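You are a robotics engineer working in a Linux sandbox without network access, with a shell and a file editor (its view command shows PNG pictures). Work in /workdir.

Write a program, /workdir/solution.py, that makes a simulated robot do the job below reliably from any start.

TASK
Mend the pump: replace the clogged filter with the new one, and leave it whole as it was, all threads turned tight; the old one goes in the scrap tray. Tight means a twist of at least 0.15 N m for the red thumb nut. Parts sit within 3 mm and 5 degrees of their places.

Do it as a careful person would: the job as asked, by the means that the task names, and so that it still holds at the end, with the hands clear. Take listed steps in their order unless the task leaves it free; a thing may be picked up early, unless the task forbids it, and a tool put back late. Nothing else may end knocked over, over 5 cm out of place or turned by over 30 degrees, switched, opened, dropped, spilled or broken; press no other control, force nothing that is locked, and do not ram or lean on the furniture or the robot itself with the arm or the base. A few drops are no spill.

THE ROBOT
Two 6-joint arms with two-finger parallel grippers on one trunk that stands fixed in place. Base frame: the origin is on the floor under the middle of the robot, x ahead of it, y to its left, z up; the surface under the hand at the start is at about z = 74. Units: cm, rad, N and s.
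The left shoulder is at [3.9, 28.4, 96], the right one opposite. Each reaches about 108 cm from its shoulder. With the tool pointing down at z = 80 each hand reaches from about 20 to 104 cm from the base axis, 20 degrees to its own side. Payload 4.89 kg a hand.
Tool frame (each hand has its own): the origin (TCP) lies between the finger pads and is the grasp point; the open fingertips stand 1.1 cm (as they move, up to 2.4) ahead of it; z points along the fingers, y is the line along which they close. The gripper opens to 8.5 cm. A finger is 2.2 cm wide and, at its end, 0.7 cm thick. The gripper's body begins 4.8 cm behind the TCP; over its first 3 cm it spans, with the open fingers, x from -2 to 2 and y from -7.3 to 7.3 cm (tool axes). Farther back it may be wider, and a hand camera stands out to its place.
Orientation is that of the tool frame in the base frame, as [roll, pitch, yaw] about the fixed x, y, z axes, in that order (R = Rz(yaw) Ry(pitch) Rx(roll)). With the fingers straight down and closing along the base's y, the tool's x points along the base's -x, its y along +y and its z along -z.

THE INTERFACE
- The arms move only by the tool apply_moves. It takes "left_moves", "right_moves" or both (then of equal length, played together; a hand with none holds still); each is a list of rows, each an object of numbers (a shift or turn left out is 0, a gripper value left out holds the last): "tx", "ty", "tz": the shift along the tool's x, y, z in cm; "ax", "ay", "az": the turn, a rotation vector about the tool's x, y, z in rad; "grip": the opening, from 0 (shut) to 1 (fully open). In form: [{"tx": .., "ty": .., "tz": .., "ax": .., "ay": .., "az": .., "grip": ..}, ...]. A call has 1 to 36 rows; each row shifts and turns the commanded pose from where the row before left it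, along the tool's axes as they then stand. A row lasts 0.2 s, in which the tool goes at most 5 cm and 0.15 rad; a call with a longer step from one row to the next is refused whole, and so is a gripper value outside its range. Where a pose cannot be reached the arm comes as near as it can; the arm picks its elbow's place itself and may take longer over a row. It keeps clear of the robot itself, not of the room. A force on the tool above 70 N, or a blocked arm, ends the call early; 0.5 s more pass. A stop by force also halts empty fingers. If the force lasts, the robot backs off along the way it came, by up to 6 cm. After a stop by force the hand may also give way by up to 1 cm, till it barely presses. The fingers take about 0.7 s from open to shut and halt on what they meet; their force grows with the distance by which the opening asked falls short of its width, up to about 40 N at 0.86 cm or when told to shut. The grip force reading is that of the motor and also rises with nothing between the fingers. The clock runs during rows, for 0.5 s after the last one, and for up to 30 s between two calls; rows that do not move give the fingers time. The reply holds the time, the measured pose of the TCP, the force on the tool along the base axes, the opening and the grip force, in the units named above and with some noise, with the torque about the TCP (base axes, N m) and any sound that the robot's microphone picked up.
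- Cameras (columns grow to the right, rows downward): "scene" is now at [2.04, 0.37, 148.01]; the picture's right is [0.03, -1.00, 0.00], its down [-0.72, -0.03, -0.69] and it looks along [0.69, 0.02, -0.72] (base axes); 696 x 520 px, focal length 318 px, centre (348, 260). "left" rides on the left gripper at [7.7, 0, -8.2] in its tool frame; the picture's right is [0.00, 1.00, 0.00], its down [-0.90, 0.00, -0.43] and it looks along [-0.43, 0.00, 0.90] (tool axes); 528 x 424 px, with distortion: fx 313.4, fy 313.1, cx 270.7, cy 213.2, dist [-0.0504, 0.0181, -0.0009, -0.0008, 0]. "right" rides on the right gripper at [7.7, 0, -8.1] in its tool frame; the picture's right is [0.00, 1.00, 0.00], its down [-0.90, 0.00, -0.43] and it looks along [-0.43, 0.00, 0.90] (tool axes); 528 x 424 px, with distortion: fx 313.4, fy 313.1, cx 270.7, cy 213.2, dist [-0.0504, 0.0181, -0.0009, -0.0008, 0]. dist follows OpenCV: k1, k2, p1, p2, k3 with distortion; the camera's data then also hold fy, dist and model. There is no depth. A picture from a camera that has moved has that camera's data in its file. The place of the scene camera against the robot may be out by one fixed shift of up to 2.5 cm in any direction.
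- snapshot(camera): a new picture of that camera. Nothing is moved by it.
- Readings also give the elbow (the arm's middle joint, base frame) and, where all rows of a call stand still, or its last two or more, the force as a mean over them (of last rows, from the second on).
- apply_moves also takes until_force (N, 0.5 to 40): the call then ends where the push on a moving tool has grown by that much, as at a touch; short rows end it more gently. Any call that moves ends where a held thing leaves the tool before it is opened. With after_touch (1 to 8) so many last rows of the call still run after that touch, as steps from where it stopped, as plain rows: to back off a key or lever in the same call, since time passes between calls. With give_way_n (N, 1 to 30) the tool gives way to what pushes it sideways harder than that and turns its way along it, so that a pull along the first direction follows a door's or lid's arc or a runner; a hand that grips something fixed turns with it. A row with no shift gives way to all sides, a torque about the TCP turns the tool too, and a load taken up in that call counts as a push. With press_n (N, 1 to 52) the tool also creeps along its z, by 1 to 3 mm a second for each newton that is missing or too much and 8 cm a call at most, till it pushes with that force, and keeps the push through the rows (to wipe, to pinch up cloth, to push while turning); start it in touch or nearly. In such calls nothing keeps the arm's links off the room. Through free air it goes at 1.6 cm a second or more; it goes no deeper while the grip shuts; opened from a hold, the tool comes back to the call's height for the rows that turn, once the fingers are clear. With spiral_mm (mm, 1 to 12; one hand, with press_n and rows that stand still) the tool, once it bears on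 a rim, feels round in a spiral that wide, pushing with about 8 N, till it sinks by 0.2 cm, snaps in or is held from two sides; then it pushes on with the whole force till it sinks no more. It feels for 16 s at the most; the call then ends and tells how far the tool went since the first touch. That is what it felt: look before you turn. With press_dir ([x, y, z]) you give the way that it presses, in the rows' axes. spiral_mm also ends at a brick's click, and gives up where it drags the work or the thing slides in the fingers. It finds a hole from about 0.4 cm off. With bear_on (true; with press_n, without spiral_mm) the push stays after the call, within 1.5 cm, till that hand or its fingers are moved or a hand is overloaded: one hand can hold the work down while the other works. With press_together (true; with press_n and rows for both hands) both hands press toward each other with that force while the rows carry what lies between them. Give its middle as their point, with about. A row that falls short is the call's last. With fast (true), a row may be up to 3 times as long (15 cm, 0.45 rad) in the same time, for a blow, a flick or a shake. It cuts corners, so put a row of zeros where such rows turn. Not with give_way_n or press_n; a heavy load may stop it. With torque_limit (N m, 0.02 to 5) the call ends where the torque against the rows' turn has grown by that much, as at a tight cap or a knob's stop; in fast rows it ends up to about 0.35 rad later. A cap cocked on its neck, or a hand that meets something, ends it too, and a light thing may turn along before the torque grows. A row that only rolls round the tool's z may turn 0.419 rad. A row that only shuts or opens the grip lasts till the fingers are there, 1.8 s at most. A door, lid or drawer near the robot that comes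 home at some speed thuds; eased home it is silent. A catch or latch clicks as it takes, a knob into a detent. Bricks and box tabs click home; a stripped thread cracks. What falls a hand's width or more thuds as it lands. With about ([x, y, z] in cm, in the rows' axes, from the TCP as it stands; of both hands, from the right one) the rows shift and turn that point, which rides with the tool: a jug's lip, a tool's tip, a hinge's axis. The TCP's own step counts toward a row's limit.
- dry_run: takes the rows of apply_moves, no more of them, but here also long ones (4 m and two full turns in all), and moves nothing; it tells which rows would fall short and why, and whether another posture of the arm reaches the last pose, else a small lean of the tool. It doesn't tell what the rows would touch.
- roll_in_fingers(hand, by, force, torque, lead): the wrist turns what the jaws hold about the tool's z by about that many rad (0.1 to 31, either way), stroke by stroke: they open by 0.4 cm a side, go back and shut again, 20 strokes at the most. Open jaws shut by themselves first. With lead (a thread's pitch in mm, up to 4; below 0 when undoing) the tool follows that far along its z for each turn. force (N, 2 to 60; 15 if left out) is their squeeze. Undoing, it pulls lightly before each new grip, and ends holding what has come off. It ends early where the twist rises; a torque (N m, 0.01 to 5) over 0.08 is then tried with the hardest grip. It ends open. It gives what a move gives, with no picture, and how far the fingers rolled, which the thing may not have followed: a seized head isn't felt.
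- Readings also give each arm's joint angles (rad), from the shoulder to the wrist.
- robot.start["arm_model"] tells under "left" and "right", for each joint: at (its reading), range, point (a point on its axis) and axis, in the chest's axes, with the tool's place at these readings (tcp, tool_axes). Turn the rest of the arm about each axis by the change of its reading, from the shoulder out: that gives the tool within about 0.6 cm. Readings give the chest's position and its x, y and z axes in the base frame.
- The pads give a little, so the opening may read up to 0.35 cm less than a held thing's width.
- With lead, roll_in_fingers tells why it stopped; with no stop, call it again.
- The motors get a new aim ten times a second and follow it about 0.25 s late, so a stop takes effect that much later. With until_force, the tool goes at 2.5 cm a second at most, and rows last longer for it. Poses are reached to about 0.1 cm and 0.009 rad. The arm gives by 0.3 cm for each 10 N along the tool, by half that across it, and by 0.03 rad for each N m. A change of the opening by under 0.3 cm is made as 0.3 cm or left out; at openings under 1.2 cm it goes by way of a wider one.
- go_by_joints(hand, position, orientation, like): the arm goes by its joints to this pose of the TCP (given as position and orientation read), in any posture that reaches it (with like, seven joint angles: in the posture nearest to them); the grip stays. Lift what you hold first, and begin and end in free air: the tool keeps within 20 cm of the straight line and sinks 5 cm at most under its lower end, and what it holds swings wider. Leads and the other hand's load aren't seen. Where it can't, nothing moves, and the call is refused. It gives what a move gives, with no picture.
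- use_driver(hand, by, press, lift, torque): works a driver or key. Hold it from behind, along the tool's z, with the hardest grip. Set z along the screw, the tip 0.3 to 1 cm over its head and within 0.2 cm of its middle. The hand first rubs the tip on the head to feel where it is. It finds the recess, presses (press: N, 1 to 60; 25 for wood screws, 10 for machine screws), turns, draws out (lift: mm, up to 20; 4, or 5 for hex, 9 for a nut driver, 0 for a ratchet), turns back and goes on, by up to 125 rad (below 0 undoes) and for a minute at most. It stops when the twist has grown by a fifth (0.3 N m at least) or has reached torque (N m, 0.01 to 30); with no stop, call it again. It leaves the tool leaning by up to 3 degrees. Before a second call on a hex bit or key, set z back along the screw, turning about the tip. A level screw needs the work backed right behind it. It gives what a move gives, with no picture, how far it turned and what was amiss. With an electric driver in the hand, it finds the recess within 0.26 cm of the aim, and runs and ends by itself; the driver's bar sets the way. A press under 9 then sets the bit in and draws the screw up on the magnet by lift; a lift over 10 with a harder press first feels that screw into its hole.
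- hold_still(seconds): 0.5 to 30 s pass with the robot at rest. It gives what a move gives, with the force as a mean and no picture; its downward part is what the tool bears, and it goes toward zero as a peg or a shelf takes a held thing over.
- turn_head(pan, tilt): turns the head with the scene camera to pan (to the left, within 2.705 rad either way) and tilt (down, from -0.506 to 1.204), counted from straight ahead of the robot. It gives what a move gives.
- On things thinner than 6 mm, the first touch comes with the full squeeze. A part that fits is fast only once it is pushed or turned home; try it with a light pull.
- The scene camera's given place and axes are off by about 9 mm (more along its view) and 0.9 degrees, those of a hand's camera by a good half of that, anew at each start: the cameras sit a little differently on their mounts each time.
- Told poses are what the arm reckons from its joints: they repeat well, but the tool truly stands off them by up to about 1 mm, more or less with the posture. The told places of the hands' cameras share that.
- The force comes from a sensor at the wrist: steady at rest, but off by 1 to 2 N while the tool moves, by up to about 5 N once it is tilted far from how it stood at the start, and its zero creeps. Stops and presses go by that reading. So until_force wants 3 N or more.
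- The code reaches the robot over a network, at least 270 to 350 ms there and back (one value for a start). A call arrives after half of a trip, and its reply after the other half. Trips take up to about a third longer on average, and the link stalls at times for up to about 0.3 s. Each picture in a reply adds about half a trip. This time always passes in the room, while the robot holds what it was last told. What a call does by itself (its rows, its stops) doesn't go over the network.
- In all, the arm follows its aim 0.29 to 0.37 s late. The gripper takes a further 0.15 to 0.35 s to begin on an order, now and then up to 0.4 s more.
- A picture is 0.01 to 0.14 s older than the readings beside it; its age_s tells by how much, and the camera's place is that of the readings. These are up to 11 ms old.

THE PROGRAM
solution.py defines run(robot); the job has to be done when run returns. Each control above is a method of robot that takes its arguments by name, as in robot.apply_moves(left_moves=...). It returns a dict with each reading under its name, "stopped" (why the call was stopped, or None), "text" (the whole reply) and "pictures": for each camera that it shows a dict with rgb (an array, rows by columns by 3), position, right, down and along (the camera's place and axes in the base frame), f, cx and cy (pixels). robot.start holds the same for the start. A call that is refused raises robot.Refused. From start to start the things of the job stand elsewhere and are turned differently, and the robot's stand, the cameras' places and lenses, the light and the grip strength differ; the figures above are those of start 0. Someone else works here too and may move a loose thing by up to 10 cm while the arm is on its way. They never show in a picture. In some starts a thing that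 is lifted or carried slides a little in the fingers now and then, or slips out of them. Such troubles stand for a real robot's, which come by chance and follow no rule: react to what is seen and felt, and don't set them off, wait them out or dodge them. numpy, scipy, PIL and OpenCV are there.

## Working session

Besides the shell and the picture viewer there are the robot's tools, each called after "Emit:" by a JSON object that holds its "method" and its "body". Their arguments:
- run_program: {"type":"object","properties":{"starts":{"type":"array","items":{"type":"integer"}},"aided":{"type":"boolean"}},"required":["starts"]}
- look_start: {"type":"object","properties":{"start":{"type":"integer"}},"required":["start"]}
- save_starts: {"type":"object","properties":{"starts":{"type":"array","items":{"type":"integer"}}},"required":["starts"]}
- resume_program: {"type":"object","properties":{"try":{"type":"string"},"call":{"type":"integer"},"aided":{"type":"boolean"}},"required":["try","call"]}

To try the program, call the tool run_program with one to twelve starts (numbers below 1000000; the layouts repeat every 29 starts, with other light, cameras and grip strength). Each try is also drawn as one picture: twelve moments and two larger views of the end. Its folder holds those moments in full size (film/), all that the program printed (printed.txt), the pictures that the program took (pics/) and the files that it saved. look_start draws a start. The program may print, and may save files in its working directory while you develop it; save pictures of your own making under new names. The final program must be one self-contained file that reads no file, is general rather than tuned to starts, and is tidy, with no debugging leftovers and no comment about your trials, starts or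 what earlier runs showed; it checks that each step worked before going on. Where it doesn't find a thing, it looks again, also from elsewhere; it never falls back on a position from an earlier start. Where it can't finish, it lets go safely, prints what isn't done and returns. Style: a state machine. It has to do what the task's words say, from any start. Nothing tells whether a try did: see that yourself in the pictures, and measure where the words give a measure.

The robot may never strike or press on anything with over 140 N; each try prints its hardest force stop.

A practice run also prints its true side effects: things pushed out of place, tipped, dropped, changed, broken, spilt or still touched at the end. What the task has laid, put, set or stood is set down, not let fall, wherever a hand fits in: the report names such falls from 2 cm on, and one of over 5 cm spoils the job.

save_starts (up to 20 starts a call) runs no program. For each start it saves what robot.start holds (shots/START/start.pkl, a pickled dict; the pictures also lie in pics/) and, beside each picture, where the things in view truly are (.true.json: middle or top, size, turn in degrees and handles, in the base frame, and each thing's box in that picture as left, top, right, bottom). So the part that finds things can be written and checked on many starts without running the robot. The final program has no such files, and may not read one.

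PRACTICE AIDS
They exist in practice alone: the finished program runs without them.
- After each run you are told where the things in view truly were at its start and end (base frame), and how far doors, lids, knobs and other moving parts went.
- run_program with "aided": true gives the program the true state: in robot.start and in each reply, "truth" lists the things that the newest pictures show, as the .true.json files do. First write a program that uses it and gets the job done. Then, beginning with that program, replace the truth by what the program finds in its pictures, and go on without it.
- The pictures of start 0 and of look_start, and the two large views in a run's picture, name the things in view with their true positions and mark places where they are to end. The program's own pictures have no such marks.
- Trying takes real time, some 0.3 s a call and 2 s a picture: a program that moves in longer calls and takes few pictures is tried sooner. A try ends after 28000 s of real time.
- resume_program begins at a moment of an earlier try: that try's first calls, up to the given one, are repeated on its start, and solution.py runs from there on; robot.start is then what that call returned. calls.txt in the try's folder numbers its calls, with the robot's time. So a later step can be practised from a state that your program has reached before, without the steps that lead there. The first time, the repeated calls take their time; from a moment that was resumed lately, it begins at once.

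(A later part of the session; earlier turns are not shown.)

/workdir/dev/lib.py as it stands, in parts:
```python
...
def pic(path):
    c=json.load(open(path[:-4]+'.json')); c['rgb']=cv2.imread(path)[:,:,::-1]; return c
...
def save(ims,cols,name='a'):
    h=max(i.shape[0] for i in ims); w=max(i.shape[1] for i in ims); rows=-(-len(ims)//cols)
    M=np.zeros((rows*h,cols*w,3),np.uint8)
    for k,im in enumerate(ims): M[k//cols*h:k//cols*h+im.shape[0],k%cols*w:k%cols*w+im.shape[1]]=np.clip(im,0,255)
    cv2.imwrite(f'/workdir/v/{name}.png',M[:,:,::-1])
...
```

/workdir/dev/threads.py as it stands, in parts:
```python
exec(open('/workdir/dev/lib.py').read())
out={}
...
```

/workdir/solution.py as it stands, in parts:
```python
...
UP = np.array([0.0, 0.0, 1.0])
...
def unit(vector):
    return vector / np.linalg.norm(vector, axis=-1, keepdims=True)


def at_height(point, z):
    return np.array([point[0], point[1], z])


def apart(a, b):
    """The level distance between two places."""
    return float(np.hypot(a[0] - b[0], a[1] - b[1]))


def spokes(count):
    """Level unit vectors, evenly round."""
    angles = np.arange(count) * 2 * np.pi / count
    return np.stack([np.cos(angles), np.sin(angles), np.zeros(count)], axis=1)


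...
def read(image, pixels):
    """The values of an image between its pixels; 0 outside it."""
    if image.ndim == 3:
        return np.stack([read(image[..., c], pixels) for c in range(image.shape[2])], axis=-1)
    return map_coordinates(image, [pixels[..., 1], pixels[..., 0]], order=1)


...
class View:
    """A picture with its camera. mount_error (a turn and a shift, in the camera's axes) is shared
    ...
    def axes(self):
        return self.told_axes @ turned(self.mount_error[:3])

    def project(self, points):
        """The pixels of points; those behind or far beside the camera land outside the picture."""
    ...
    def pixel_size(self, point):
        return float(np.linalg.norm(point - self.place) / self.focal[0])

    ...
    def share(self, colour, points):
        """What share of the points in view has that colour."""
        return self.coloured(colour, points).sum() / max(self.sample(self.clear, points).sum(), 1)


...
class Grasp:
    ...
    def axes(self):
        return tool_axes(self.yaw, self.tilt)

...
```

Emit:
{"method": "run_program", "body": {"starts": [1015,1016,1017,1018,1019,1020,1021,1022,1023,1024,1025,1026]}}

```text
start 1015: the program ran to its end; ended at 541 s after 270 calls; force stops 0; side effects: none; picture: runs/029_start1015/film.png
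truly, at the start (base frame, cm): intake plate middle [75.5, -2.0, 81.5], turned 90.0 degrees; new filter middle [65.0, -25.9, 76.0], turned -9.0 degrees; strainer cage middle [75.5, -2.0, 83.7], turned 90.0 degrees; red thumb nut middle [75.5, -2.0, 86.3], turned 90.0 degrees; clogged filter middle [75.5, -2.0, 83.0], turned 90.0 degrees; scrap tray top [69.5, 18.5, 75.3], turned 90.0 degrees; scrap tray middle [69.5, 18.5, 76.0], turned 90.0 degrees; pump leaflet middle [44.4, 8.3, 87.3], turned 85.0 degrees; pump head middle [75.5, -0.6, 80.8], turned 90.0 degrees; pump board middle [75.5, -2.0, 75.8], turned 90.0 degrees; yellow t-shirt middle [75.0, 53.1, 74.2], its own corners (two of the hem, then the upper outer ends) [[58.3, 30.0, 74.2], [91.6, 30.0, 74.2], [100.2, 64.6, 74.3], [49.8, 64.6, 74.3]], the middle of its top edge [75.0, 73.4, 74.2], 100% lying open; folded green t-shirt middle [44.1, -12.5, 59.6], turned -179.0 degrees
truly, at the end (base frame, cm): intake plate middle [75.5, -2.0, 81.5], turned 88.0 degrees; new filter middle [75.5, -2.0, 83.0], turned -12.0 degrees; strainer cage middle [75.5, -2.0, 83.7], turned 89.0 degrees; red thumb nut middle [75.5, -2.0, 86.3], turned 87.0 degrees; clogged filter middle [69.2, 18.7, 76.4], turned 71.0 degrees; scrap tray top [69.5, 18.5, 75.3], turned 90.0 degrees; pump leaflet middle [44.4, 8.3, 87.3], turned 85.0 degrees; yellow t-shirt middle [75.0, 53.1, 74.2], its own corners (two of the hem, then the upper outer ends) [[58.3, 30.0, 74.2], [91.6, 30.0, 74.2], [100.2, 64.6, 74.3], [49.8, 64.6, 74.3]], the middle of its top edge [75.0, 73.4, 74.2], 100% lying open
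The pump is mended; the nut was tightened with 0.32 N m.

start 1016: the program ran to its end; ended at 530 s after 290 calls; force stops 0; side effects: none; picture: runs/029_start1016/film.png
truly, at the start (base frame, cm): intake plate middle [70.5, -7.0, 81.5], turned 90.0 degrees; new filter middle [68.2, -26.8, 76.0], turned -150.0 degrees; strainer cage middle [70.5, -7.0, 83.7], turned 90.0 degrees; red thumb nut middle [70.5, -7.0, 86.3], turned 90.0 degrees; clogged filter middle [70.5, -7.0, 83.0], turned 90.0 degrees; scrap tray top [64.5, 13.5, 75.3], turned 90.0 degrees; scrap tray middle [64.5, 13.5, 76.0], turned 90.0 degrees; pump leaflet middle [42.7, -8.8, 87.3], turned 89.0 degrees; pump head middle [70.5, -5.5, 80.8], turned 90.0 degrees
truly, at the end (base frame, cm): intake plate middle [70.6, -6.9, 81.5], turned 89.0 degrees; new filter middle [70.5, -6.9, 83.0], turned -154.0 degrees; strainer cage middle [70.5, -6.9, 83.7], turned 87.0 degrees; red thumb nut middle [70.5, -7.0, 86.3], turned 64.0 degrees; clogged filter middle [64.8, 13.8, 76.4], turned 138.0 degrees; scrap tray top [64.5, 13.5, 75.3], turned 90.0 degrees; yellow t-shirt middle [70.0, 48.2, 74.2], its own corners (two of the hem, then the upper outer ends) [[53.3, 25.0, 74.2], [86.6, 25.0, 74.2], [95.2, 59.6, 74.3], [44.7, 59.6, 74.3]], the middle of its top edge [70.0, 68.4, 74.2], 100% lying open; pump leaflet middle [42.7, -8.8, 87.3], turned 89.0 degrees
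The pump is mended; the nut was tightened with 0.29 N m.

start 1017: the program ran to its end; ended at 547 s after 274 calls; force stops 0; side effects: none; picture: runs/029_start1017/film.png
truly, at the start (base frame, cm): intake plate middle [70.5, -2.0, 81.5], turned 90.0 degrees; new filter middle [58.9, -13.1, 76.0], turned -57.0 degrees; strainer cage middle [70.5, -2.0, 83.7], turned 90.0 degrees; red thumb nut middle [70.5, -2.0, 86.3], turned 90.0 degrees; clogged filter middle [70.5, -2.0, 83.0], turned 90.0 degrees; scrap tray top [64.5, 18.5, 75.3], turned 90.0 degrees; scrap tray middle [64.5, 18.5, 76.0], turned 90.0 degrees; pump head middle [70.5, -0.6, 80.8], turned 90.0 degrees; pump leaflet middle [42.5, 3.9, 87.3], turned 93.0 degrees; pump board middle [70.5, -2.0, 75.8], turned 90.0 degrees
truly, at the end (base frame, cm): intake plate middle [70.5, -1.9, 81.5], turned 89.0 degrees; new filter middle [70.5, -1.9, 83.0], turned -62.0 degrees; strainer cage middle [70.5, -1.9, 83.7], turned 89.0 degrees; red thumb nut middle [70.5, -2.0, 86.3], turned 108.0 degrees; clogged filter middle [64.5, 18.7, 76.4], turned 99.0 degrees; scrap tray top [64.5, 18.5, 75.3], turned 90.0 degrees; yellow t-shirt middle [70.0, 53.1, 74.2], its own corners (two of the hem, then the upper outer ends) [[53.3, 30.0, 74.2], [86.6, 30.0, 74.2], [95.2, 64.6, 74.3], [44.8, 64.6, 74.3]], the middle of its top edge [70.0, 73.4, 74.2], 100% lying open; scrap tray middle [64.5, 18.5, 76.0], turned 90.0 degrees
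The pump is mended; the nut was tightened with 0.36 N m.

start 1018: the program ran to its end; ended at 534 s after 297 calls; force stops 0; side effects: none; picture: runs/029_start1018/film.png
truly, at the start (base frame, cm): intake plate middle [70.5, -2.0, 81.5], turned 90.0 degrees; new filter middle [68.4, -22.1, 76.0], turned -12.0 degrees; strainer cage middle [70.5, -2.0, 83.7], turned 90.0 degrees; red thumb nut middle [70.5, -2.0, 86.3], turned 90.0 degrees; clogged filter middle [70.5, -2.0, 83.0], turned 90.0 degrees; scrap tray top [64.5, 18.5, 75.3], turned 90.0 degrees; scrap tray middle [64.5, 18.5, 76.0], turned 90.0 degrees; pump head middle [70.5, -0.6, 80.8], turned 90.0 degrees; pump leaflet middle [41.3, 1.6, 87.3], turned 100.0 degrees; pump board middle [70.5, -2.0, 75.8], turned 90.0 degrees
truly, at the end (base frame, cm): intake plate middle [70.6, -2.0, 81.5], turned 89.0 degrees; new filter middle [70.6, -2.1, 83.0], turned -13.0 degrees; strainer cage middle [70.6, -1.9, 83.7], turned 93.0 degrees; red thumb nut middle [70.6, -2.0, 86.3], turned 160.0 degrees; clogged filter middle [64.8, 18.7, 76.4], turned 137.0 degrees; scrap tray top [64.6, 18.5, 75.3], turned 90.0 degrees; yellow t-shirt middle [70.0, 53.1, 74.2], its own corners (two of the hem, then the upper outer ends) [[53.3, 30.0, 74.2], [86.6, 30.0, 74.2], [95.2, 64.6, 74.3], [44.8, 64.6, 74.3]], the middle of its top edge [70.0, 73.4, 74.2], 100% lying open; scrap tray middle [64.6, 18.5, 76.0], turned 90.0 degrees
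The pump is mended; the nut was tightened with 0.33 N m.

start 1019: the program ran to its end; ended at 512 s after 282 calls; force stops 0; side effects: none; picture: runs/029_start1019/film.png
truly, at the start (base frame, cm): intake plate middle [75.5, -2.0, 81.5], turned 90.0 degrees; new filter middle [70.7, -16.9, 76.0], turned 1.0 degrees; strainer cage middle [75.5, -2.0, 83.7], turned 90.0 degrees; red thumb nut middle [75.5, -2.0, 86.3], turned 90.0 degrees; clogged filter middle [75.5, -2.0, 83.0], turned 90.0 degrees; scrap tray top [69.5, 18.5, 75.3], turned 90.0 degrees; scrap tray middle [69.5, 18.5, 76.0], turned 90.0 degrees; pump leaflet middle [45.2, 1.3, 87.3], turned 90.0 degrees; pump head middle [75.5, -0.6, 80.8], turned 90.0 degrees; pump board middle [75.5, -2.0, 75.8], turned 90.0 degrees
truly, at the end (base frame, cm): intake plate middle [75.5, -2.0, 81.5], turned 89.0 degrees; new filter middle [75.5, -2.0, 83.0], turned 1.0 degrees; strainer cage middle [75.6, -2.0, 83.7], turned 88.0 degrees; red thumb nut middle [75.5, -2.0, 86.3], turned 68.0 degrees; clogged filter middle [69.6, 18.7, 76.4], turned 117.0 degrees; scrap tray top [69.5, 18.5, 75.3], turned 90.0 degrees; yellow t-shirt middle [75.0, 53.1, 74.2], its own corners (two of the hem, then the upper outer ends) [[58.3, 30.0, 74.2], [91.6, 30.0, 74.2], [100.2, 64.6, 74.3], [49.8, 64.6, 74.3]], the middle of its top edge [75.0, 73.4, 74.2], 100% lying open
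The pump is mended; the nut was tightened with 0.32 N m.

start 1020: the program ran to its end; ended at 586 s after 316 calls; force stops 0; side effects: none; picture: runs/029_start1020/film.png
truly, at the start (base frame, cm): intake plate middle [70.5, -7.0, 81.5], turned 90.0 degrees; new filter middle [60.7, -23.9, 76.0], turned 78.0 degrees; strainer cage middle [70.5, -7.0, 83.7], turned 90.0 degrees; red thumb nut middle [70.5, -7.0, 86.3], turned 90.0 degrees; clogged filter middle [70.5, -7.0, 83.0], turned 90.0 degrees; scrap tray top [64.5, 13.5, 75.3], turned 90.0 degrees; pump leaflet middle [39.4, 0.5, 87.3], turned 95.0 degrees; pump head middle [70.5, -5.6, 80.8], turned 90.0 degrees; scrap tray middle [64.5, 13.5, 76.0], turned 90.0 degrees; pump board middle [70.5, -7.0, 75.8], turned 90.0 degrees
truly, at the end (base frame, cm): intake plate middle [70.5, -7.0, 81.5], turned 89.0 degrees; new filter middle [70.5, -7.1, 83.0], turned 78.0 degrees; metal screen middle [70.5, -7.0, 84.7], turned 90.0 degrees; strainer cage middle [70.5, -7.0, 83.7], turned 88.0 degrees; red thumb nut middle [70.5, -7.0, 86.3], turned 104.0 degrees; clogged filter middle [64.4, 13.7, 76.4], turned 126.0 degrees; scrap tray top [64.6, 13.5, 75.3], turned 90.0 degrees; yellow t-shirt middle [70.0, 48.1, 74.2], its own corners (two of the hem, then the upper outer ends) [[53.3, 25.0, 74.2], [86.6, 25.0, 74.2], [95.2, 59.6, 74.3], [44.8, 59.6, 74.3]], the middle of its top edge [70.0, 68.4, 74.2], 100% lying open
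The pump is mended; the nut was tightened with 0.29 N m.

start 1021: the program ran to its end; ended at 583 s after 325 calls; force stops 0; side effects: none; picture: runs/029_start1021/film.png
truly, at the start (base frame, cm): intake plate middle [79.5, 2.0, 81.5], turned -90.0 degrees; new filter middle [87.0, 17.8, 76.0], turned -144.0 degrees; strainer cage middle [79.5, 2.0, 83.7], turned -90.0 degrees; red thumb nut middle [79.5, 2.0, 86.3], turned -90.0 degrees; clogged filter middle [79.5, 2.0, 83.0], turned -90.0 degrees; scrap tray top [85.5, -18.5, 75.3], turned -90.0 degrees; scrap tray middle [85.5, -18.5, 76.0], turned -90.0 degrees; pump head middle [79.5, 0.5, 80.8], turned -90.0 degrees; pump board middle [79.5, 2.0, 75.8], turned -90.0 degrees
truly, at the end (base frame, cm): intake plate middle [79.5, 2.0, 81.5], turned -91.0 degrees; new filter middle [79.5, 2.0, 83.0], turned -129.0 degrees; strainer cage middle [79.5, 2.0, 83.7], turned -92.0 degrees; red thumb nut middle [79.5, 2.0, 86.3], turned -84.0 degrees; clogged filter middle [85.5, -18.8, 76.4], turned -37.0 degrees; scrap tray top [85.5, -18.5, 75.3], turned -90.0 degrees
The pump is mended; the nut was tightened with 0.32 N m.

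start 1022: the program ran to its end; ended at 590 s after 297 calls; force stops 0; side effects: none; picture: runs/029_start1022/film.png
truly, at the start (base frame, cm): intake plate middle [75.5, 3.0, 81.5], turned 90.0 degrees; new filter middle [70.9, -11.6, 76.0], turned 176.0 degrees; strainer cage middle [75.5, 3.0, 83.7], turned 90.0 degrees; red thumb nut middle [75.5, 3.0, 86.3], turned 90.0 degrees; clogged filter middle [75.5, 3.0, 83.0], turned 90.0 degrees; scrap tray top [69.5, 23.5, 75.3], turned 90.0 degrees; pump leaflet middle [47.9, -1.8, 87.3], turned 84.0 degrees; scrap tray middle [69.5, 23.5, 76.0], turned 90.0 degrees; pump head middle [75.5, 4.4, 80.8], turned 90.0 degrees
truly, at the end (base frame, cm): intake plate middle [75.5, 3.0, 81.5], turned 86.0 degrees; metal screen middle [75.5, 3.0, 84.7], turned 83.0 degrees; strainer cage middle [75.4, 3.0, 83.7], turned 89.0 degrees; red thumb nut middle [75.5, 3.0, 86.3], turned 59.0 degrees; clogged filter middle [69.5, 23.8, 76.4], turned 38.0 degrees; scrap tray top [69.5, 23.5, 75.3], turned 90.0 degrees; scrap tray middle [69.5, 23.5, 76.0], turned 90.0 degrees
The pump is mended; the nut was tightened with 0.32 N m.

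start 1023: the program ran to its end; ended at 542 s after 285 calls; force stops 0; side effects: none; picture: runs/029_start1023/film.png
truly, at the start (base frame, cm): intake plate middle [75.5, 3.0, 81.5], turned 90.0 degrees; new filter middle [75.3, -5.4, 76.0], turned -133.0 degrees; metal screen middle [75.5, 3.0, 84.7], turned 90.0 degrees; strainer cage middle [75.5, 3.0, 83.7], turned 90.0 degrees; red thumb nut middle [75.5, 3.0, 86.3], turned 90.0 degrees; clogged filter middle [75.5, 3.0, 83.0], turned 90.0 degrees; scrap tray top [69.5, 23.5, 75.3], turned 90.0 degrees; scrap tray middle [69.5, 23.5, 76.0], turned 90.0 degrees; pump leaflet middle [49.6, -3.9, 87.3], turned 87.0 degrees; pump head middle [75.5, 4.4, 80.8], turned 90.0 degrees; pump board middle [75.5, 3.0, 75.8], turned 90.0 degrees
truly, at the end (base frame, cm): strainer cage middle [75.4, 3.1, 83.7], turned 88.0 degrees; red thumb nut middle [75.5, 3.0, 86.3], turned -178.0 degrees; clogged filter middle [69.1, 23.7, 76.4], turned 125.0 degrees; scrap tray top [69.5, 23.5, 75.3], turned 90.0 degrees; scrap tray middle [69.5, 23.5, 76.0], turned 90.0 degrees
The pump is mended; the nut was tightened with 0.29 N m.

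start 1024: the program ran to its end; ended at 537 s after 277 calls; force stops 0; side effects: none; picture: runs/029_start1024/film.png
truly, at the start (base frame, cm): intake plate middle [79.5, 2.0, 81.5], turned -90.0 degrees; new filter middle [82.0, 16.1, 76.0], turned 122.0 degrees; metal screen middle [79.5, 2.0, 84.7], turned -90.0 degrees; strainer cage middle [79.5, 2.0, 83.7], turned -90.0 degrees; red thumb nut middle [79.5, 2.0, 86.3], turned -90.0 degrees; clogged filter middle [79.5, 2.0, 83.0], turned -90.0 degrees; scrap tray top [85.5, -18.5, 75.3], turned -90.0 degrees; scrap tray middle [85.5, -18.5, 76.0], turned -90.0 degrees; yellow t-shirt middle [80.0, -53.2, 74.2], its own corners (two of the hem, then the upper outer ends) [[96.6, -30.0, 74.2], [63.3, -30.0, 74.2], [54.7, -64.6, 74.3], [105.2, -64.6, 74.3]], the middle of its top edge [80.0, -73.4, 74.2], 100% lying open; pump head middle [79.5, 0.5, 80.8], turned -90.0 degrees
truly, at the end (base frame, cm): intake plate middle [79.5, 2.0, 81.5], turned -91.0 degrees; new filter middle [79.5, 1.9, 83.0], turned 121.0 degrees; strainer cage middle [79.5, 1.9, 83.7], turned -84.0 degrees; red thumb nut middle [79.5, 2.0, 86.3], turned -78.0 degrees; clogged filter middle [85.5, -18.8, 76.4], turned -46.0 degrees; scrap tray top [85.5, -18.6, 75.3], turned -90.0 degrees
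The pump is mended; the nut was tightened with 0.30 N m.

start 1025: the program ran to its end; ended at 582 s after 305 calls; force stops 0; side effects: none; picture: runs/029_start1025/film.png
truly, at the start (base frame, cm): intake plate middle [70.5, 3.0, 81.5], turned 90.0 degrees; new filter middle [68.9, -17.2, 76.0], turned -80.0 degrees; strainer cage middle [70.5, 3.0, 83.7], turned 90.0 degrees; red thumb nut middle [70.5, 3.0, 86.3], turned 90.0 degrees; clogged filter middle [70.5, 3.0, 83.0], turned 90.0 degrees; scrap tray top [64.5, 23.5, 75.3], turned 90.0 degrees; scrap tray middle [64.5, 23.5, 76.0], turned 90.0 degrees; pump leaflet middle [42.5, 9.5, 87.3], turned 91.0 degrees; pump head middle [70.5, 4.4, 80.8], turned 90.0 degrees; pump board middle [70.5, 3.0, 75.8], turned 90.0 degrees; yellow t-shirt middle [70.0, 58.1, 74.2], its own corners (two of the hem, then the upper outer ends) [[53.3, 35.0, 74.2], [86.6, 35.0, 74.2], [95.2, 69.6, 74.3], [44.8, 69.6, 74.3]], the middle of its top edge [70.0, 78.4, 74.2], 100% lying open
truly, at the end (base frame, cm): intake plate middle [70.5, 3.0, 81.5], turned 89.0 degrees; strainer cage middle [70.5, 3.0, 83.7], turned 89.0 degrees; red thumb nut middle [70.5, 3.0, 86.3], turned 97.0 degrees; clogged filter middle [64.4, 23.8, 76.4], turned 156.0 degrees; scrap tray top [64.5, 23.5, 75.3], turned 90.0 degrees; scrap tray middle [64.5, 23.5, 76.0], turned 90.0 degrees; pump leaflet middle [42.5, 9.5, 87.3], turned 91.0 degrees; yellow t-shirt middle [70.0, 58.1, 74.2], its own corners (two of the hem, then the upper outer ends) [[53.3, 35.0, 74.2], [86.6, 35.0, 74.2], [95.2, 69.6, 74.3], [44.8, 69.6, 74.3]], the middle of its top edge [70.0, 78.4, 74.2], 100% lying open
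The metal screen has got away; looking for it.
The pump is mended; the nut was tightened with 0.30 N m.

start 1026: the program ran to its end; ended at 514 s after 277 calls; force stops 0; side effects: none; picture: runs/029_start1026/film.png
truly, at the start (base frame, cm): intake plate middle [75.5, -7.0, 81.5], turned 90.0 degrees; new filter middle [75.1, -16.1, 76.0], turned -34.0 degrees; metal screen middle [75.5, -7.0, 84.7], turned 90.0 degrees; strainer cage middle [75.5, -7.0, 83.7], turned 90.0 degrees; red thumb nut middle [75.5, -7.0, 86.3], turned 90.0 degrees; clogged filter middle [75.5, -7.0, 83.0], turned 90.0 degrees; scrap tray top [69.5, 13.5, 75.3], turned 90.0 degrees; scrap tray middle [69.5, 13.5, 76.0], turned 90.0 degrees; pump leaflet middle [44.6, -8.2, 87.3], turned 91.0 degrees; pump head middle [75.5, -5.5, 80.8], turned 90.0 degrees; yellow t-shirt middle [75.0, 48.2, 74.2], its own corners (two of the hem, then the upper outer ends) [[58.3, 25.0, 74.2], [91.6, 25.0, 74.2], [100.2, 59.6, 74.3], [49.7, 59.6, 74.3]], the middle of its top edge [75.0, 68.4, 74.2], 100% lying open; pump board middle [75.5, -7.0, 75.8], turned 90.0 degrees
truly, at the end (base frame, cm): intake plate middle [75.5, -7.0, 81.5], turned 89.0 degrees; new filter middle [75.5, -7.0, 83.0], turned -40.0 degrees; metal screen middle [75.5, -7.0, 84.7], turned 83.0 degrees; strainer cage middle [75.6, -7.0, 83.7], turned 90.0 degrees; red thumb nut middle [75.5, -7.0, 86.3], turned 166.0 degrees; clogged filter middle [69.6, 13.6, 76.4], turned 106.0 degrees; scrap tray top [69.5, 13.5, 75.3], turned 90.0 degrees; yellow t-shirt middle [75.0, 48.2, 74.2], its own corners (two of the hem, then the upper outer ends) [[58.3, 25.0, 74.2], [91.6, 25.0, 74.2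], [100.2, 59.6, 74.3], [49.7, 59.6, 74.3]], the middle of its top edge [75.0, 68.4, 74.2], 100% lying open; pump leaflet middle [44.6, -8.2, 87.3], turned 91.0 degrees
The pump is mended; the nut was tightened with 0.28 N m.
```

Emit:
{"method": "run_program", "body": {"starts": [1027,1028,1030,1032,1033,1035,1036,1037,1039,1041,1042,1043]}}

```text
start 1027: the program ran to its end; ended at 552 s after 286 calls; force stops 0; side effects: none; picture: runs/030_start1027/film.png
truly, at the start (base frame, cm): intake plate middle [75.5, -12.0, 81.5], turned 90.0 degrees; new filter middle [66.4, -17.3, 76.0], turned -25.0 degrees; metal screen middle [75.5, -12.0, 84.7], turned 90.0 degrees; strainer cage middle [75.5, -12.0, 83.7], turned 90.0 degrees; red thumb nut middle [75.5, -12.0, 86.3], turned 90.0 degrees; clogged filter middle [75.5, -12.0, 83.0], turned 90.0 degrees; scrap tray top [69.5, 8.5, 75.3], turned 90.0 degrees; scrap tray middle [69.5, 8.5, 76.0], turned 90.0 degrees; pump head middle [75.5, -10.5, 80.8], turned 90.0 degrees; pump board middle [75.5, -12.0, 75.8], turned 90.0 degrees; pump leaflet middle [43.8, -7.1, 87.3], turned 86.0 degrees; yellow t-shirt middle [75.0, 43.2, 74.2], its own corners (two of the hem, then the upper outer ends) [[58.3, 20.0, 74.2], [91.6, 20.0, 74.2], [100.2, 54.6, 74.3], [49.7, 54.6, 74.3]], the middle of its top edge [75.0, 63.4, 74.2], 100% lying open
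truly, at the end (base frame, cm): intake plate middle [75.5, -11.9, 81.5], turned 88.0 degrees; new filter middle [75.5, -11.9, 83.0], turned -24.0 degrees; metal screen middle [75.5, -12.0, 84.7], turned 87.0 degrees; strainer cage middle [75.5, -11.9, 83.7], turned 89.0 degrees; red thumb nut middle [75.5, -12.0, 86.3], turned -173.0 degrees; clogged filter middle [69.2, 8.7, 76.4], turned 113.0 degrees; scrap tray top [69.5, 8.5, 75.3], turned 90.0 degrees; yellow t-shirt middle [75.0, 43.2, 74.2], its own corners (two of the hem, then the upper outer ends) [[58.3, 20.0, 74.2], [91.6, 20.0, 74.2], [100.2, 54.6, 74.3], [49.7, 54.6, 74.3]], the middle of its top edge [75.0, 63.4, 74.2], 100% lying open; pump leaflet middle [43.8, -7.1, 87.3], turned 86.0 degrees
The pump is mended; the nut was tightened with 0.33 N m.

start 1028: the program ran to its end; ended at 521 s after 275 calls; force stops 0; side effects: none; picture: runs/030_start1028/film.png
truly, at the start (base frame, cm): intake plate middle [70.5, -2.0, 81.5], turned 90.0 degrees; new filter middle [62.3, -11.7, 76.0], turned -107.0 degrees; strainer cage middle [70.5, -2.0, 83.7], turned 90.0 degrees; red thumb nut middle [70.5, -2.0, 86.3], turned 90.0 degrees; clogged filter middle [70.5, -2.0, 83.0], turned 90.0 degrees; scrap tray top [64.5, 18.5, 75.3], turned 90.0 degrees; scrap tray middle [64.5, 18.5, 76.0], turned 90.0 degrees; pump leaflet middle [42.7, 7.9, 87.3], turned 88.0 degrees; pump head middle [70.5, -0.5, 80.8], turned 90.0 degrees; yellow t-shirt middle [70.0, 53.2, 74.2], its own corners (two of the hem, then the upper outer ends) [[53.3, 30.0, 74.2], [86.6, 30.0, 74.2], [95.2, 64.6, 74.3], [44.7, 64.6, 74.3]], the middle of its top edge [70.0, 73.4, 74.2], 100% lying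 open; pump board middle [70.5, -2.0, 75.8], turned 90.0 degrees
truly, at the end (base frame, cm): intake plate middle [70.5, -2.0, 81.5], turned 88.0 degrees; new filter middle [70.5, -1.9, 83.0], turned -110.0 degrees; strainer cage middle [70.5, -1.9, 83.7], turned 89.0 degrees; red thumb nut middle [70.5, -2.0, 86.3], turned -176.0 degrees; clogged filter middle [64.4, 18.3, 76.4], turned 145.0 degrees; scrap tray top [64.5, 18.5, 75.3], turned 90.0 degrees; yellow t-shirt middle [70.0, 53.2, 74.2], its own corners (two of the hem, then the upper outer ends) [[53.3, 30.0, 74.2], [86.6, 30.0, 74.2], [95.2, 64.6, 74.3], [44.7, 64.6, 74.3]], the middle of its top edge [70.0, 73.4, 74.2], 100% lying open; scrap tray middle [64.5, 18.5, 76.0], turned 90.0 degrees; pump leaflet middle [42.7, 7.9, 87.3], turned 88.0 degrees
The pump is mended; the nut was tightened with 0.31 N m.

start 1030: the program ran to its end; ended at 586 s after 294 calls; force stops 0; side effects: none; picture: runs/030_start1030/film.png
truly, at the start (base frame, cm): intake plate middle [79.5, 2.0, 81.5], turned -90.0 degrees; new filter middle [84.8, 17.6, 76.0], turned 100.0 degrees; strainer cage middle [79.5, 2.0, 83.7], turned -90.0 degrees; red thumb nut middle [79.5, 2.0, 86.3], turned -90.0 degrees; clogged filter middle [79.5, 2.0, 83.0], turned -90.0 degrees; scrap tray top [85.5, -18.5, 75.3], turned -90.0 degrees; scrap tray middle [85.5, -18.5, 76.0], turned -90.0 degrees; pump head middle [79.5, 0.5, 80.8], turned -90.0 degrees
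truly, at the end (base frame, cm): intake plate middle [79.5, 2.0, 81.5], turned -91.0 degrees; new filter middle [79.5, 2.0, 83.0], turned 97.0 degrees; strainer cage middle [79.5, 2.0, 83.7], turned -86.0 degrees; red thumb nut middle [79.5, 2.0, 86.3], turned -83.0 degrees; clogged filter middle [85.8, -18.7, 76.4], turned -37.0 degrees; scrap tray top [85.5, -18.5, 75.3], turned -90.0 degrees
The strainer cage has got away; looking for it.
The pump is mended; the nut was tightened with 0.34 N m.

start 1032: the program ran to its end; ended at 544 s after 284 calls; force stops 0; side effects: none; picture: runs/030_start1032/film.png
truly, at the start (base frame, cm): intake plate middle [75.5, -7.0, 81.5], turned 90.0 degrees; new filter middle [66.3, -36.3, 75.7], turned -105.0 degrees; strainer cage middle [75.5, -7.0, 83.7], turned 90.0 degrees; red thumb nut middle [75.5, -7.0, 86.3], turned 90.0 degrees; clogged filter middle [75.5, -7.0, 83.0], turned 90.0 degrees; scrap tray top [69.5, 13.5, 75.3], turned 90.0 degrees; pump leaflet middle [46.6, -9.7, 87.3], turned 102.0 degrees; scrap tray middle [69.5, 13.5, 76.0], turned 90.0 degrees; pump head middle [75.5, -5.5, 80.8], turned 90.0 degrees; pump board middle [75.5, -7.0, 75.8], turned 90.0 degrees
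truly, at the end (base frame, cm): intake plate middle [75.5, -7.0, 81.5], turned 89.0 degrees; new filter middle [75.5, -7.1, 83.0], turned -105.0 degrees; metal screen middle [75.5, -7.0, 84.7], turned 88.0 degrees; strainer cage middle [75.5, -7.0, 83.7], turned 93.0 degrees; red thumb nut middle [75.5, -7.0, 86.3], turned 178.0 degrees; clogged filter middle [69.4, 13.7, 76.4], turned 115.0 degrees; scrap tray top [69.5, 13.5, 75.3], turned 90.0 degrees; pump leaflet middle [46.6, -9.7, 87.3], turned 102.0 degrees; yellow t-shirt middle [75.0, 48.2, 74.2], its own corners (two of the hem, then the upper outer ends) [[58.3, 25.0, 74.2], [91.6, 25.0, 74.2], [100.2, 59.6, 74.3], [49.7, 59.6, 74.3]], the middle of its top edge [75.0, 68.4, 74.2], 100% lying open
The pump is mended; the nut was tightened with 0.32 N m.

start 1033: the program ran to its end; ended at 607 s after 325 calls; force stops 0; side effects: none; picture: runs/030_start1033/film.png
truly, at the start (base frame, cm): intake plate middle [70.5, -7.0, 81.5], turned 90.0 degrees; new filter middle [61.6, -35.6, 75.9], turned -86.0 degrees; strainer cage middle [70.5, -7.0, 83.7], turned 90.0 degrees; red thumb nut middle [70.5, -7.0, 86.3], turned 90.0 degrees; clogged filter middle [70.5, -7.0, 83.0], turned 90.0 degrees; scrap tray top [64.5, 13.5, 75.3], turned 90.0 degrees; pump leaflet middle [41.3, 0.2, 87.3], turned 80.0 degrees; scrap tray middle [64.5, 13.5, 76.0], turned 90.0 degrees; pump head middle [70.5, -5.6, 80.8], turned 90.0 degrees; pump board middle [70.5, -7.0, 75.8], turned 90.0 degrees
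truly, at the end (base frame, cm): intake plate middle [70.5, -7.0, 81.5], turned 89.0 degrees; new filter middle [70.5, -7.0, 83.0], turned -83.0 degrees; metal screen middle [70.5, -6.9, 84.7], turned 83.0 degrees; strainer cage middle [70.6, -6.9, 83.7], turned 92.0 degrees; red thumb nut middle [70.5, -7.0, 86.3], turned 106.0 degrees; clogged filter middle [64.4, 13.8, 76.4], turned 127.0 degrees; scrap tray top [64.5, 13.5, 75.3], turned 90.0 degrees; yellow t-shirt middle [70.0, 48.1, 74.2], its own corners (two of the hem, then the upper outer ends) [[53.3, 25.0, 74.2], [86.6, 25.0, 74.2], [95.2, 59.6, 74.3], [44.8, 59.6, 74.3]], the middle of its top edge [70.0, 68.4, 74.2], 100% lying open
The pump is mended; the nut was tightened with 0.34 N m.

start 1035: the program ran to its end; ended at 559 s after 292 calls; force stops 0; side effects: none; picture: runs/030_start1035/film.png
truly, at the start (base frame, cm): intake plate middle [75.5, 3.0, 81.5], turned 90.0 degrees; new filter middle [75.9, -4.8, 76.0], turned 157.0 degrees; strainer cage middle [75.5, 3.0, 83.7], turned 90.0 degrees; red thumb nut middle [75.5, 3.0, 86.3], turned 90.0 degrees; clogged filter middle [75.5, 3.0, 83.0], turned 90.0 degrees; scrap tray top [69.5, 23.5, 75.3], turned 90.0 degrees; pump leaflet middle [48.0, 8.7, 87.3], turned 92.0 degrees; scrap tray middle [69.5, 23.5, 76.0], turned 90.0 degrees; pump head middle [75.5, 4.4, 80.8], turned 90.0 degrees; pump board middle [75.5, 3.0, 75.8], turned 90.0 degrees
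truly, at the end (base frame, cm): strainer cage middle [75.5, 3.0, 83.7], turned 86.0 degrees; red thumb nut middle [75.5, 3.0, 86.3], turned 69.0 degrees; clogged filter middle [69.3, 23.4, 76.4], turned 139.0 degrees; scrap tray top [69.5, 23.5, 75.3], turned 90.0 degrees; pump leaflet middle [48.0, 8.7, 87.3], turned 92.0 degrees; scrap tray middle [69.5, 23.5, 76.0], turned 90.0 degrees
The pump is mended; the nut was tightened with 0.33 N m.

start 1036: the program ran to its end; ended at 602 s after 331 calls; force stops 0; side effects: none; picture: runs/030_start1036/film.png
truly, at the start (base frame, cm): intake plate middle [70.6, 3.0, 81.5], turned 90.0 degrees; new filter middle [67.7, -4.5, 76.2], turned 157.0 degrees; metal screen middle [70.6, 3.0, 84.7], turned 91.0 degrees; strainer cage middle [70.6, 3.0, 83.7], turned 90.0 degrees; red thumb nut middle [70.6, 3.0, 86.3], turned 90.0 degrees; clogged filter middle [70.6, 3.0, 83.0], turned 91.0 degrees; scrap tray top [64.6, 23.5, 75.3], turned 90.0 degrees; scrap tray middle [64.6, 23.5, 76.0], turned 90.0 degrees; pump leaflet middle [50.3, 7.7, 89.0], turned 118.0 degrees; pump head middle [70.6, 4.5, 80.8], turned 90.0 degrees; yellow t-shirt middle [70.0, 58.1, 74.2], its own corners (two of the hem, then the upper outer ends) [[53.3, 35.0, 74.2], [86.6, 35.0, 74.2], [95.2, 69.6, 74.3], [44.8, 69.6, 74.3]], the middle of its top edge [70.0, 78.4, 74.2], 100% lying open; pump board middle [70.6, 3.0, 75.8], turned 90.0 degrees
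truly, at the end (base frame, cm): intake plate middle [70.6, 3.1, 81.5], turned 89.0 degrees; new filter middle [70.6, 3.1, 83.0], turned 157.0 degrees; strainer cage middle [70.6, 3.1, 83.7], turned 90.0 degrees; red thumb nut middle [70.6, 3.0, 86.3], turned 177.0 degrees; clogged filter middle [64.6, 23.8, 76.4], turned 132.0 degrees; scrap tray top [64.6, 23.5, 75.3], turned 90.0 degrees; scrap tray middle [64.6, 23.5, 76.0], turned 90.0 degrees; yellow t-shirt middle [70.0, 58.1, 74.2], its own corners (two of the hem, then the upper outer ends) [[53.3, 35.0, 74.2], [86.6, 35.0, 74.2], [95.2, 69.6, 74.3], [44.8, 69.6, 74.3]], the middle of its top edge [70.0, 78.4, 74.2], 100% lying open; pump leaflet middle [47.4, 5.9, 87.8], turned 112.0 degrees
The pump is mended; the nut was tightened with 0.33 N m.

start 1037: the program ran to its end; ended at 540 s after 281 calls; force stops 0; side effects: none; picture: runs/030_start1037/film.png
truly, at the start (base frame, cm): intake plate middle [70.5, -12.0, 81.5], turned 90.0 degrees; new filter middle [69.2, -21.8, 76.0], turned 1.0 degrees; strainer cage middle [70.5, -12.0, 83.7], turned 90.0 degrees; red thumb nut middle [70.5, -12.0, 86.3], turned 90.0 degrees; clogged filter middle [70.5, -12.0, 83.0], turned 90.0 degrees; scrap tray top [64.5, 8.5, 75.3], turned 90.0 degrees; scrap tray middle [64.5, 8.5, 76.0], turned 90.0 degrees; pump leaflet middle [41.0, -12.3, 87.3], turned 98.0 degrees; pump head middle [70.5, -10.5, 80.8], turned 90.0 degrees; pump board middle [70.5, -12.0, 75.8], turned 90.0 degrees
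truly, at the end (base frame, cm): intake plate middle [70.5, -12.0, 81.5], turned 89.0 degrees; new filter middle [70.4, -12.0, 83.0], turned 4.0 degrees; strainer cage middle [70.5, -12.0, 83.7], turned 88.0 degrees; red thumb nut middle [70.5, -12.0, 86.3], turned 65.0 degrees; clogged filter middle [64.5, 8.7, 76.4], turned 84.0 degrees; scrap tray top [64.5, 8.5, 75.3], turned 90.0 degrees; yellow t-shirt middle [70.0, 43.2, 74.2], its own corners (two of the hem, then the upper outer ends) [[53.3, 20.0, 74.2], [86.6, 20.0, 74.2], [95.2, 54.6, 74.3], [44.7, 54.6, 74.3]], the middle of its top edge [70.0, 63.4, 74.2], 100% lying open; pump leaflet middle [41.0, -12.3, 87.3], turned 98.0 degrees
The pump is mended; the nut was tightened with 0.33 N m.

start 1039: the program ran to its end; ended at 594 s after 301 calls; force stops 0; side effects: none; picture: runs/030_start1039/film.png
truly, at the start (base frame, cm): intake plate middle [70.5, 8.0, 81.5], turned 90.0 degrees; new filter middle [68.8, -1.1, 76.0], turned -144.0 degrees; metal screen middle [70.5, 8.0, 84.7], turned 90.0 degrees; strainer cage middle [70.5, 8.0, 83.7], turned 90.0 degrees; red thumb nut middle [70.5, 8.0, 86.3], turned 90.0 degrees; clogged filter middle [70.5, 8.0, 83.0], turned 90.0 degrees; scrap tray top [64.5, 28.5, 75.3], turned 90.0 degrees; pump leaflet middle [41.2, 12.3, 87.3], turned 83.0 degrees; scrap tray middle [64.5, 28.5, 76.0], turned 90.0 degrees; pump head middle [70.5, 9.5, 80.8], turned 90.0 degrees; pump board middle [70.5, 8.0, 75.8], turned 90.0 degrees
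truly, at the end (base frame, cm): intake plate middle [70.5, 8.0, 81.5], turned 89.0 degrees; new filter middle [70.5, 8.0, 83.0], turned -148.0 degrees; metal screen middle [70.5, 8.0, 84.7], turned 89.0 degrees; strainer cage middle [70.5, 8.0, 83.7], turned 86.0 degrees; red thumb nut middle [70.5, 8.0, 86.3], turned -174.0 degrees; clogged filter middle [64.5, 28.7, 76.4], turned 38.0 degrees; scrap tray top [64.5, 28.5, 75.3], turned 90.0 degrees; scrap tray middle [64.5, 28.5, 76.0], turned 90.0 degrees; pump leaflet middle [41.2, 12.3, 87.3], turned 83.0 degrees; yellow t-shirt middle [70.0, 63.2, 74.2], its own corners (two of the hem, then the upper outer ends) [[53.3, 40.0, 74.2], [86.6, 40.0, 74.2], [95.2, 74.6, 74.3], [44.7, 74.6, 74.3]], the middle of its top edge [70.0, 83.4, 74.2], 100% lying open
The pump is mended; the nut was tightened with 0.28 N m.

start 1041: the program ran to its end; ended at 635 s after 344 calls; force stops 0; side effects: none; picture: runs/030_start1041/film.png
truly, at the start (base frame, cm): intake plate middle [70.5, -2.0, 81.5], turned 90.0 degrees; new filter middle [59.9, -22.9, 76.0], turned 5.0 degrees; strainer cage middle [70.5, -2.0, 83.7], turned 90.0 degrees; red thumb nut middle [70.5, -2.0, 86.3], turned 90.0 degrees; clogged filter middle [70.5, -2.0, 83.0], turned 90.0 degrees; scrap tray top [64.5, 18.5, 75.3], turned 90.0 degrees; scrap tray middle [64.5, 18.5, 76.0], turned 90.0 degrees; pump leaflet middle [40.5, 0.4, 87.3], turned 84.0 degrees; pump head middle [70.5, -0.5, 80.8], turned 90.0 degrees
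truly, at the end (base frame, cm): intake plate middle [70.5, -2.0, 81.5], turned 89.0 degrees; strainer cage middle [70.6, -2.0, 83.7], turned 89.0 degrees; red thumb nut middle [70.5, -2.0, 86.3], turned -157.0 degrees; clogged filter middle [64.8, 18.5, 76.4], turned 132.0 degrees; scrap tray top [64.5, 18.5, 75.3], turned 90.0 degrees; yellow t-shirt middle [70.0, 53.2, 74.2], its own corners (two of the hem, then the upper outer ends) [[53.3, 30.0, 74.2], [86.6, 30.0, 74.2], [95.2, 64.6, 74.3], [44.7, 64.6, 74.3]], the middle of its top edge [70.0, 73.4, 74.2], 100% lying open; scrap tray middle [64.5, 18.5, 76.0], turned 90.0 degrees
The pump is mended; the nut was tightened with 0.29 N m.

start 1042: the program ran to its end; ended at 543 s after 280 calls; force stops 0; side effects: none; picture: runs/030_start1042/film.png
truly, at the start (base frame, cm): intake plate middle [75.5, -2.0, 81.5], turned 90.0 degrees; new filter middle [69.1, -32.2, 75.6], turned 33.0 degrees; strainer cage middle [75.5, -2.0, 83.7], turned 90.0 degrees; red thumb nut middle [75.5, -2.0, 86.3], turned 90.0 degrees; clogged filter middle [75.5, -2.0, 83.0], turned 90.0 degrees; scrap tray top [69.5, 18.5, 75.3], turned 90.0 degrees; scrap tray middle [69.5, 18.5, 76.0], turned 90.0 degrees; pump leaflet middle [46.9, -0.6, 87.3], turned 87.0 degrees; pump head middle [75.5, -0.6, 80.8], turned 90.0 degrees; pump board middle [75.5, -2.0, 75.8], turned 90.0 degrees
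truly, at the end (base frame, cm): intake plate middle [75.5, -2.0, 81.5], turned 89.0 degrees; new filter middle [75.4, -2.0, 83.0], turned 28.0 degrees; strainer cage middle [75.4, -2.0, 83.7], turned 86.0 degrees; red thumb nut middle [75.5, -2.0, 86.3], turned 60.0 degrees; clogged filter middle [69.3, 18.8, 76.4], turned 71.0 degrees; scrap tray top [69.5, 18.5, 75.3], turned 90.0 degrees; yellow t-shirt middle [75.0, 53.1, 74.2], its own corners (two of the hem, then the upper outer ends) [[58.3, 30.0, 74.2], [91.6, 30.0, 74.2], [100.2, 64.6, 74.3], [49.8, 64.6, 74.3]], the middle of its top edge [75.0, 73.4, 74.2], 100% lying open
The pump is mended; the nut was tightened with 0.30 N m.

start 1043: the program ran to its end; ended at 608 s after 312 calls; force stops 0; side effects: none; picture: runs/030_start1043/film.png
truly, at the start (base frame, cm): intake plate middle [74.5, 7.0, 81.5], turned -90.0 degrees; new filter middle [84.5, 10.2, 76.0], turned 128.0 degrees; metal screen middle [74.5, 7.0, 84.7], turned -90.0 degrees; strainer cage middle [74.5, 7.0, 83.7], turned -90.0 degrees; red thumb nut middle [74.5, 7.0, 86.3], turned -90.0 degrees; clogged filter middle [74.5, 7.0, 83.0], turned -90.0 degrees; scrap tray top [80.5, -13.5, 75.3], turned -90.0 degrees; pump head middle [74.5, 5.5, 80.8], turned -90.0 degrees; pump board middle [74.5, 7.0, 75.8], turned -90.0 degrees; scrap tray middle [80.5, -13.5, 76.0], turned -90.0 degrees
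truly, at the end (base frame, cm): intake plate middle [74.5, 7.0, 81.5], turned -90.0 degrees; new filter middle [74.5, 6.9, 83.0], turned 131.0 degrees; strainer cage middle [74.5, 7.0, 83.7], turned -98.0 degrees; red thumb nut middle [74.5, 7.0, 86.3], turned -81.0 degrees; clogged filter middle [80.7, -13.9, 76.4], turned -140.0 degrees; scrap tray top [80.5, -13.5, 75.3], turned -90.0 degrees; yellow t-shirt middle [75.0, -48.2, 74.2], its own corners (two of the hem, then the upper outer ends) [[91.6, -25.0, 74.2], [58.3, -25.0, 74.2], [49.7, -59.6, 74.3], [100.2, -59.6, 74.3]], the middle of its top edge [75.0, -68.4, 74.2], 100% lying open
The pump is mended; the nut was tightened with 0.32 N m.
```

```bash
cd /workdir; cat runs/029_start1025/pics/$(ls runs/029_start1025/pics | grep json | tail -1)
```

```text
{"position": [76.96, -1.13, 96.4], "right": [-0.5439, -0.8392, 0.0005], "down": [-0.7585, 0.4919, 0.4276], "along": [-0.359, 0.2321, -0.904], "f": 313.4, "cx": 270.7, "cy": 213.2, "fy": 313.1, "dist": [-0.0504, 0.0181, -0.0009, -0.0008, 0], "model": "radial", "age_s": 0.027}
```

```bash
cd /workdir; cat > /tmp/v.py <<'E'
exec(open('/workdir/dev/lib.py').read())
ims=[]
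for d in sorted(glob.glob('runs/029_*')+glob.glob('runs/030_*')):
    fs=sorted([f for f in glob.glob(d+'/pics/*.png') if 'scene' not in f],key=lambda f:int(os.path.basename(f).split('_')[0]))
    V=[View(pic(f),np.zeros(6)) for f in fs]
    def tcp(v):
        x=-unit(at_height(v.axes[:,2],0)); return v.place-7.7*x-8.15*UP
    pump=tcp(V[-1])
    S=[v for v in V if apart(tcp(v),pump)<0.7 and abs(tcp(v)[2]-89.02)<0.14]
    S=[v for v in S if v.share('red',at_height(pump,87.3)+0.9*spokes(12))<0.5]
    print(d[-4:],len(S),end='; ')
    for v in S[:2]:
        p=at_height(pump,84.1); c=v.project(p); r=3.6/v.pixel_size(p); k=75/r
        im=cv2.warpAffine(v.rgb,np.array([[k,0,75-k*c[0]],[0,k,75-k*c[1]]]),(150,150)); cv2.putText(im,d[-4:],(2,14),0,0.5,(255,0,255),1); ims.append(im)
save(ims,8,'seats')
E
python3 /tmp/v.py; md5sum solution.py runs/030_start1043/solution.py runs/029_start1015/solution.py
```

```text
1015 3; 1016 3; 1017 3; 1018 2; 1019 2; 1020 3; 1021 3; 1022 3; 1023 3; 1024 3; 1025 3; 1026 3; 1027 2; 1028 3; 1030 2; 1032 3; 1033 2; 1035 3; 1036 3; 1037 3; 1039 2; 1041 3; 1042 3; 1043 3; e20bf289ee30438f593e18e8b80e7c52  solution.py
e20bf289ee30438f593e18e8b80e7c52  runs/030_start1043/solution.py
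e20bf289ee30438f593e18e8b80e7c52  runs/029_start1015/solution.py
```

View /workdir/v/seats.png

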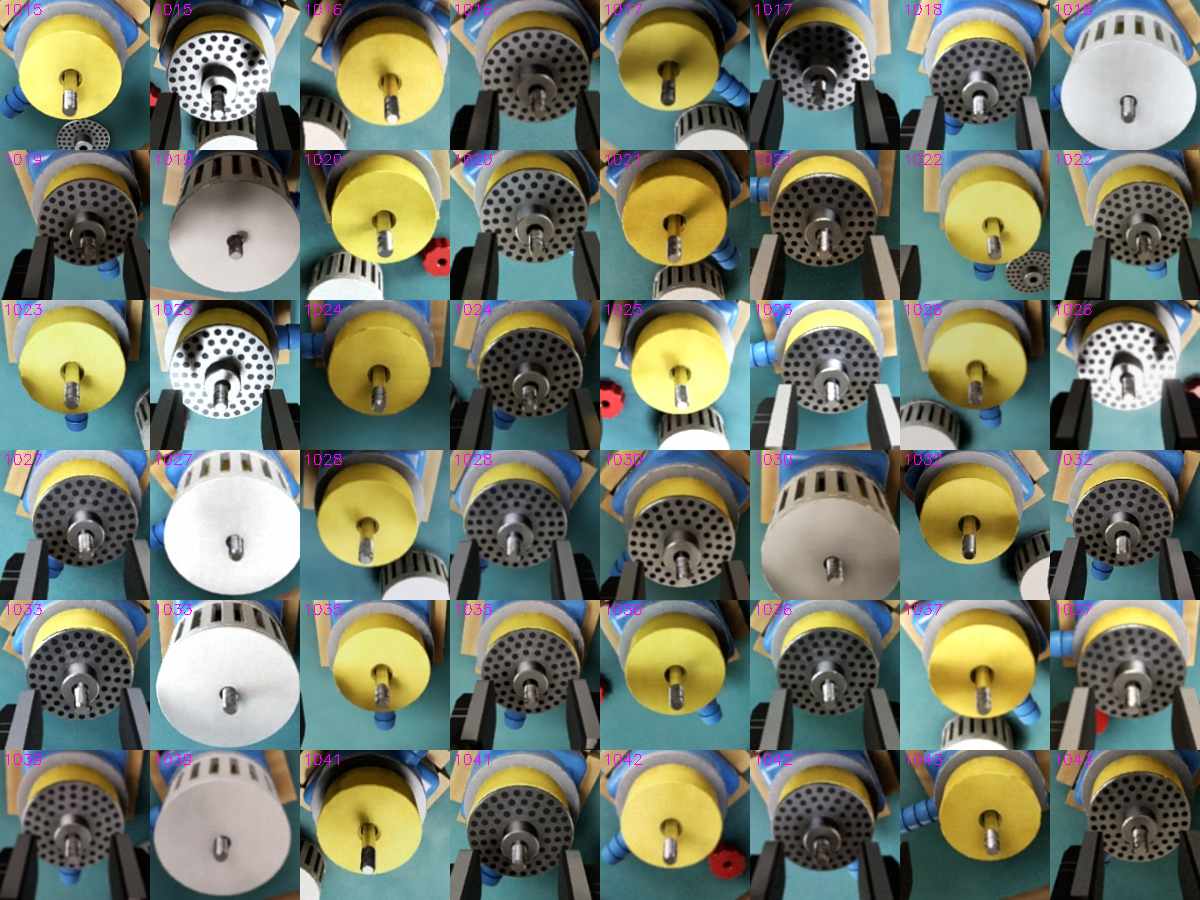

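```bash
cd /workdir && cat > /tmp/v.py <<'E'
exec(open('/workdir/dev/lib.py').read())
ims=[]
for d in ('runs/029_start1025','runs/030_start1030'):
    fs=sorted([f for f in glob.glob(d+'/pics/*.png') if 'scene' not in f],key=lambda f:int(os.path.basename(f).split('_')[0]))
    for f in fs[17:-11]:
        im=cv2.resize(cv2.imread(f)[:,:,::-1],(132,106),interpolation=cv2.INTER_AREA); cv2.putText(im,d[-4:]+':'+os.path.basename(f)[:3],(2,12),0,0.4,(255,0,255),1); ims.append(im)
    while len(ims)%10: ims.append(np.zeros_like(ims[0]))
save(ims,10,'slips')
E
python3 /tmp/v.py
```

```text
(no output)
```

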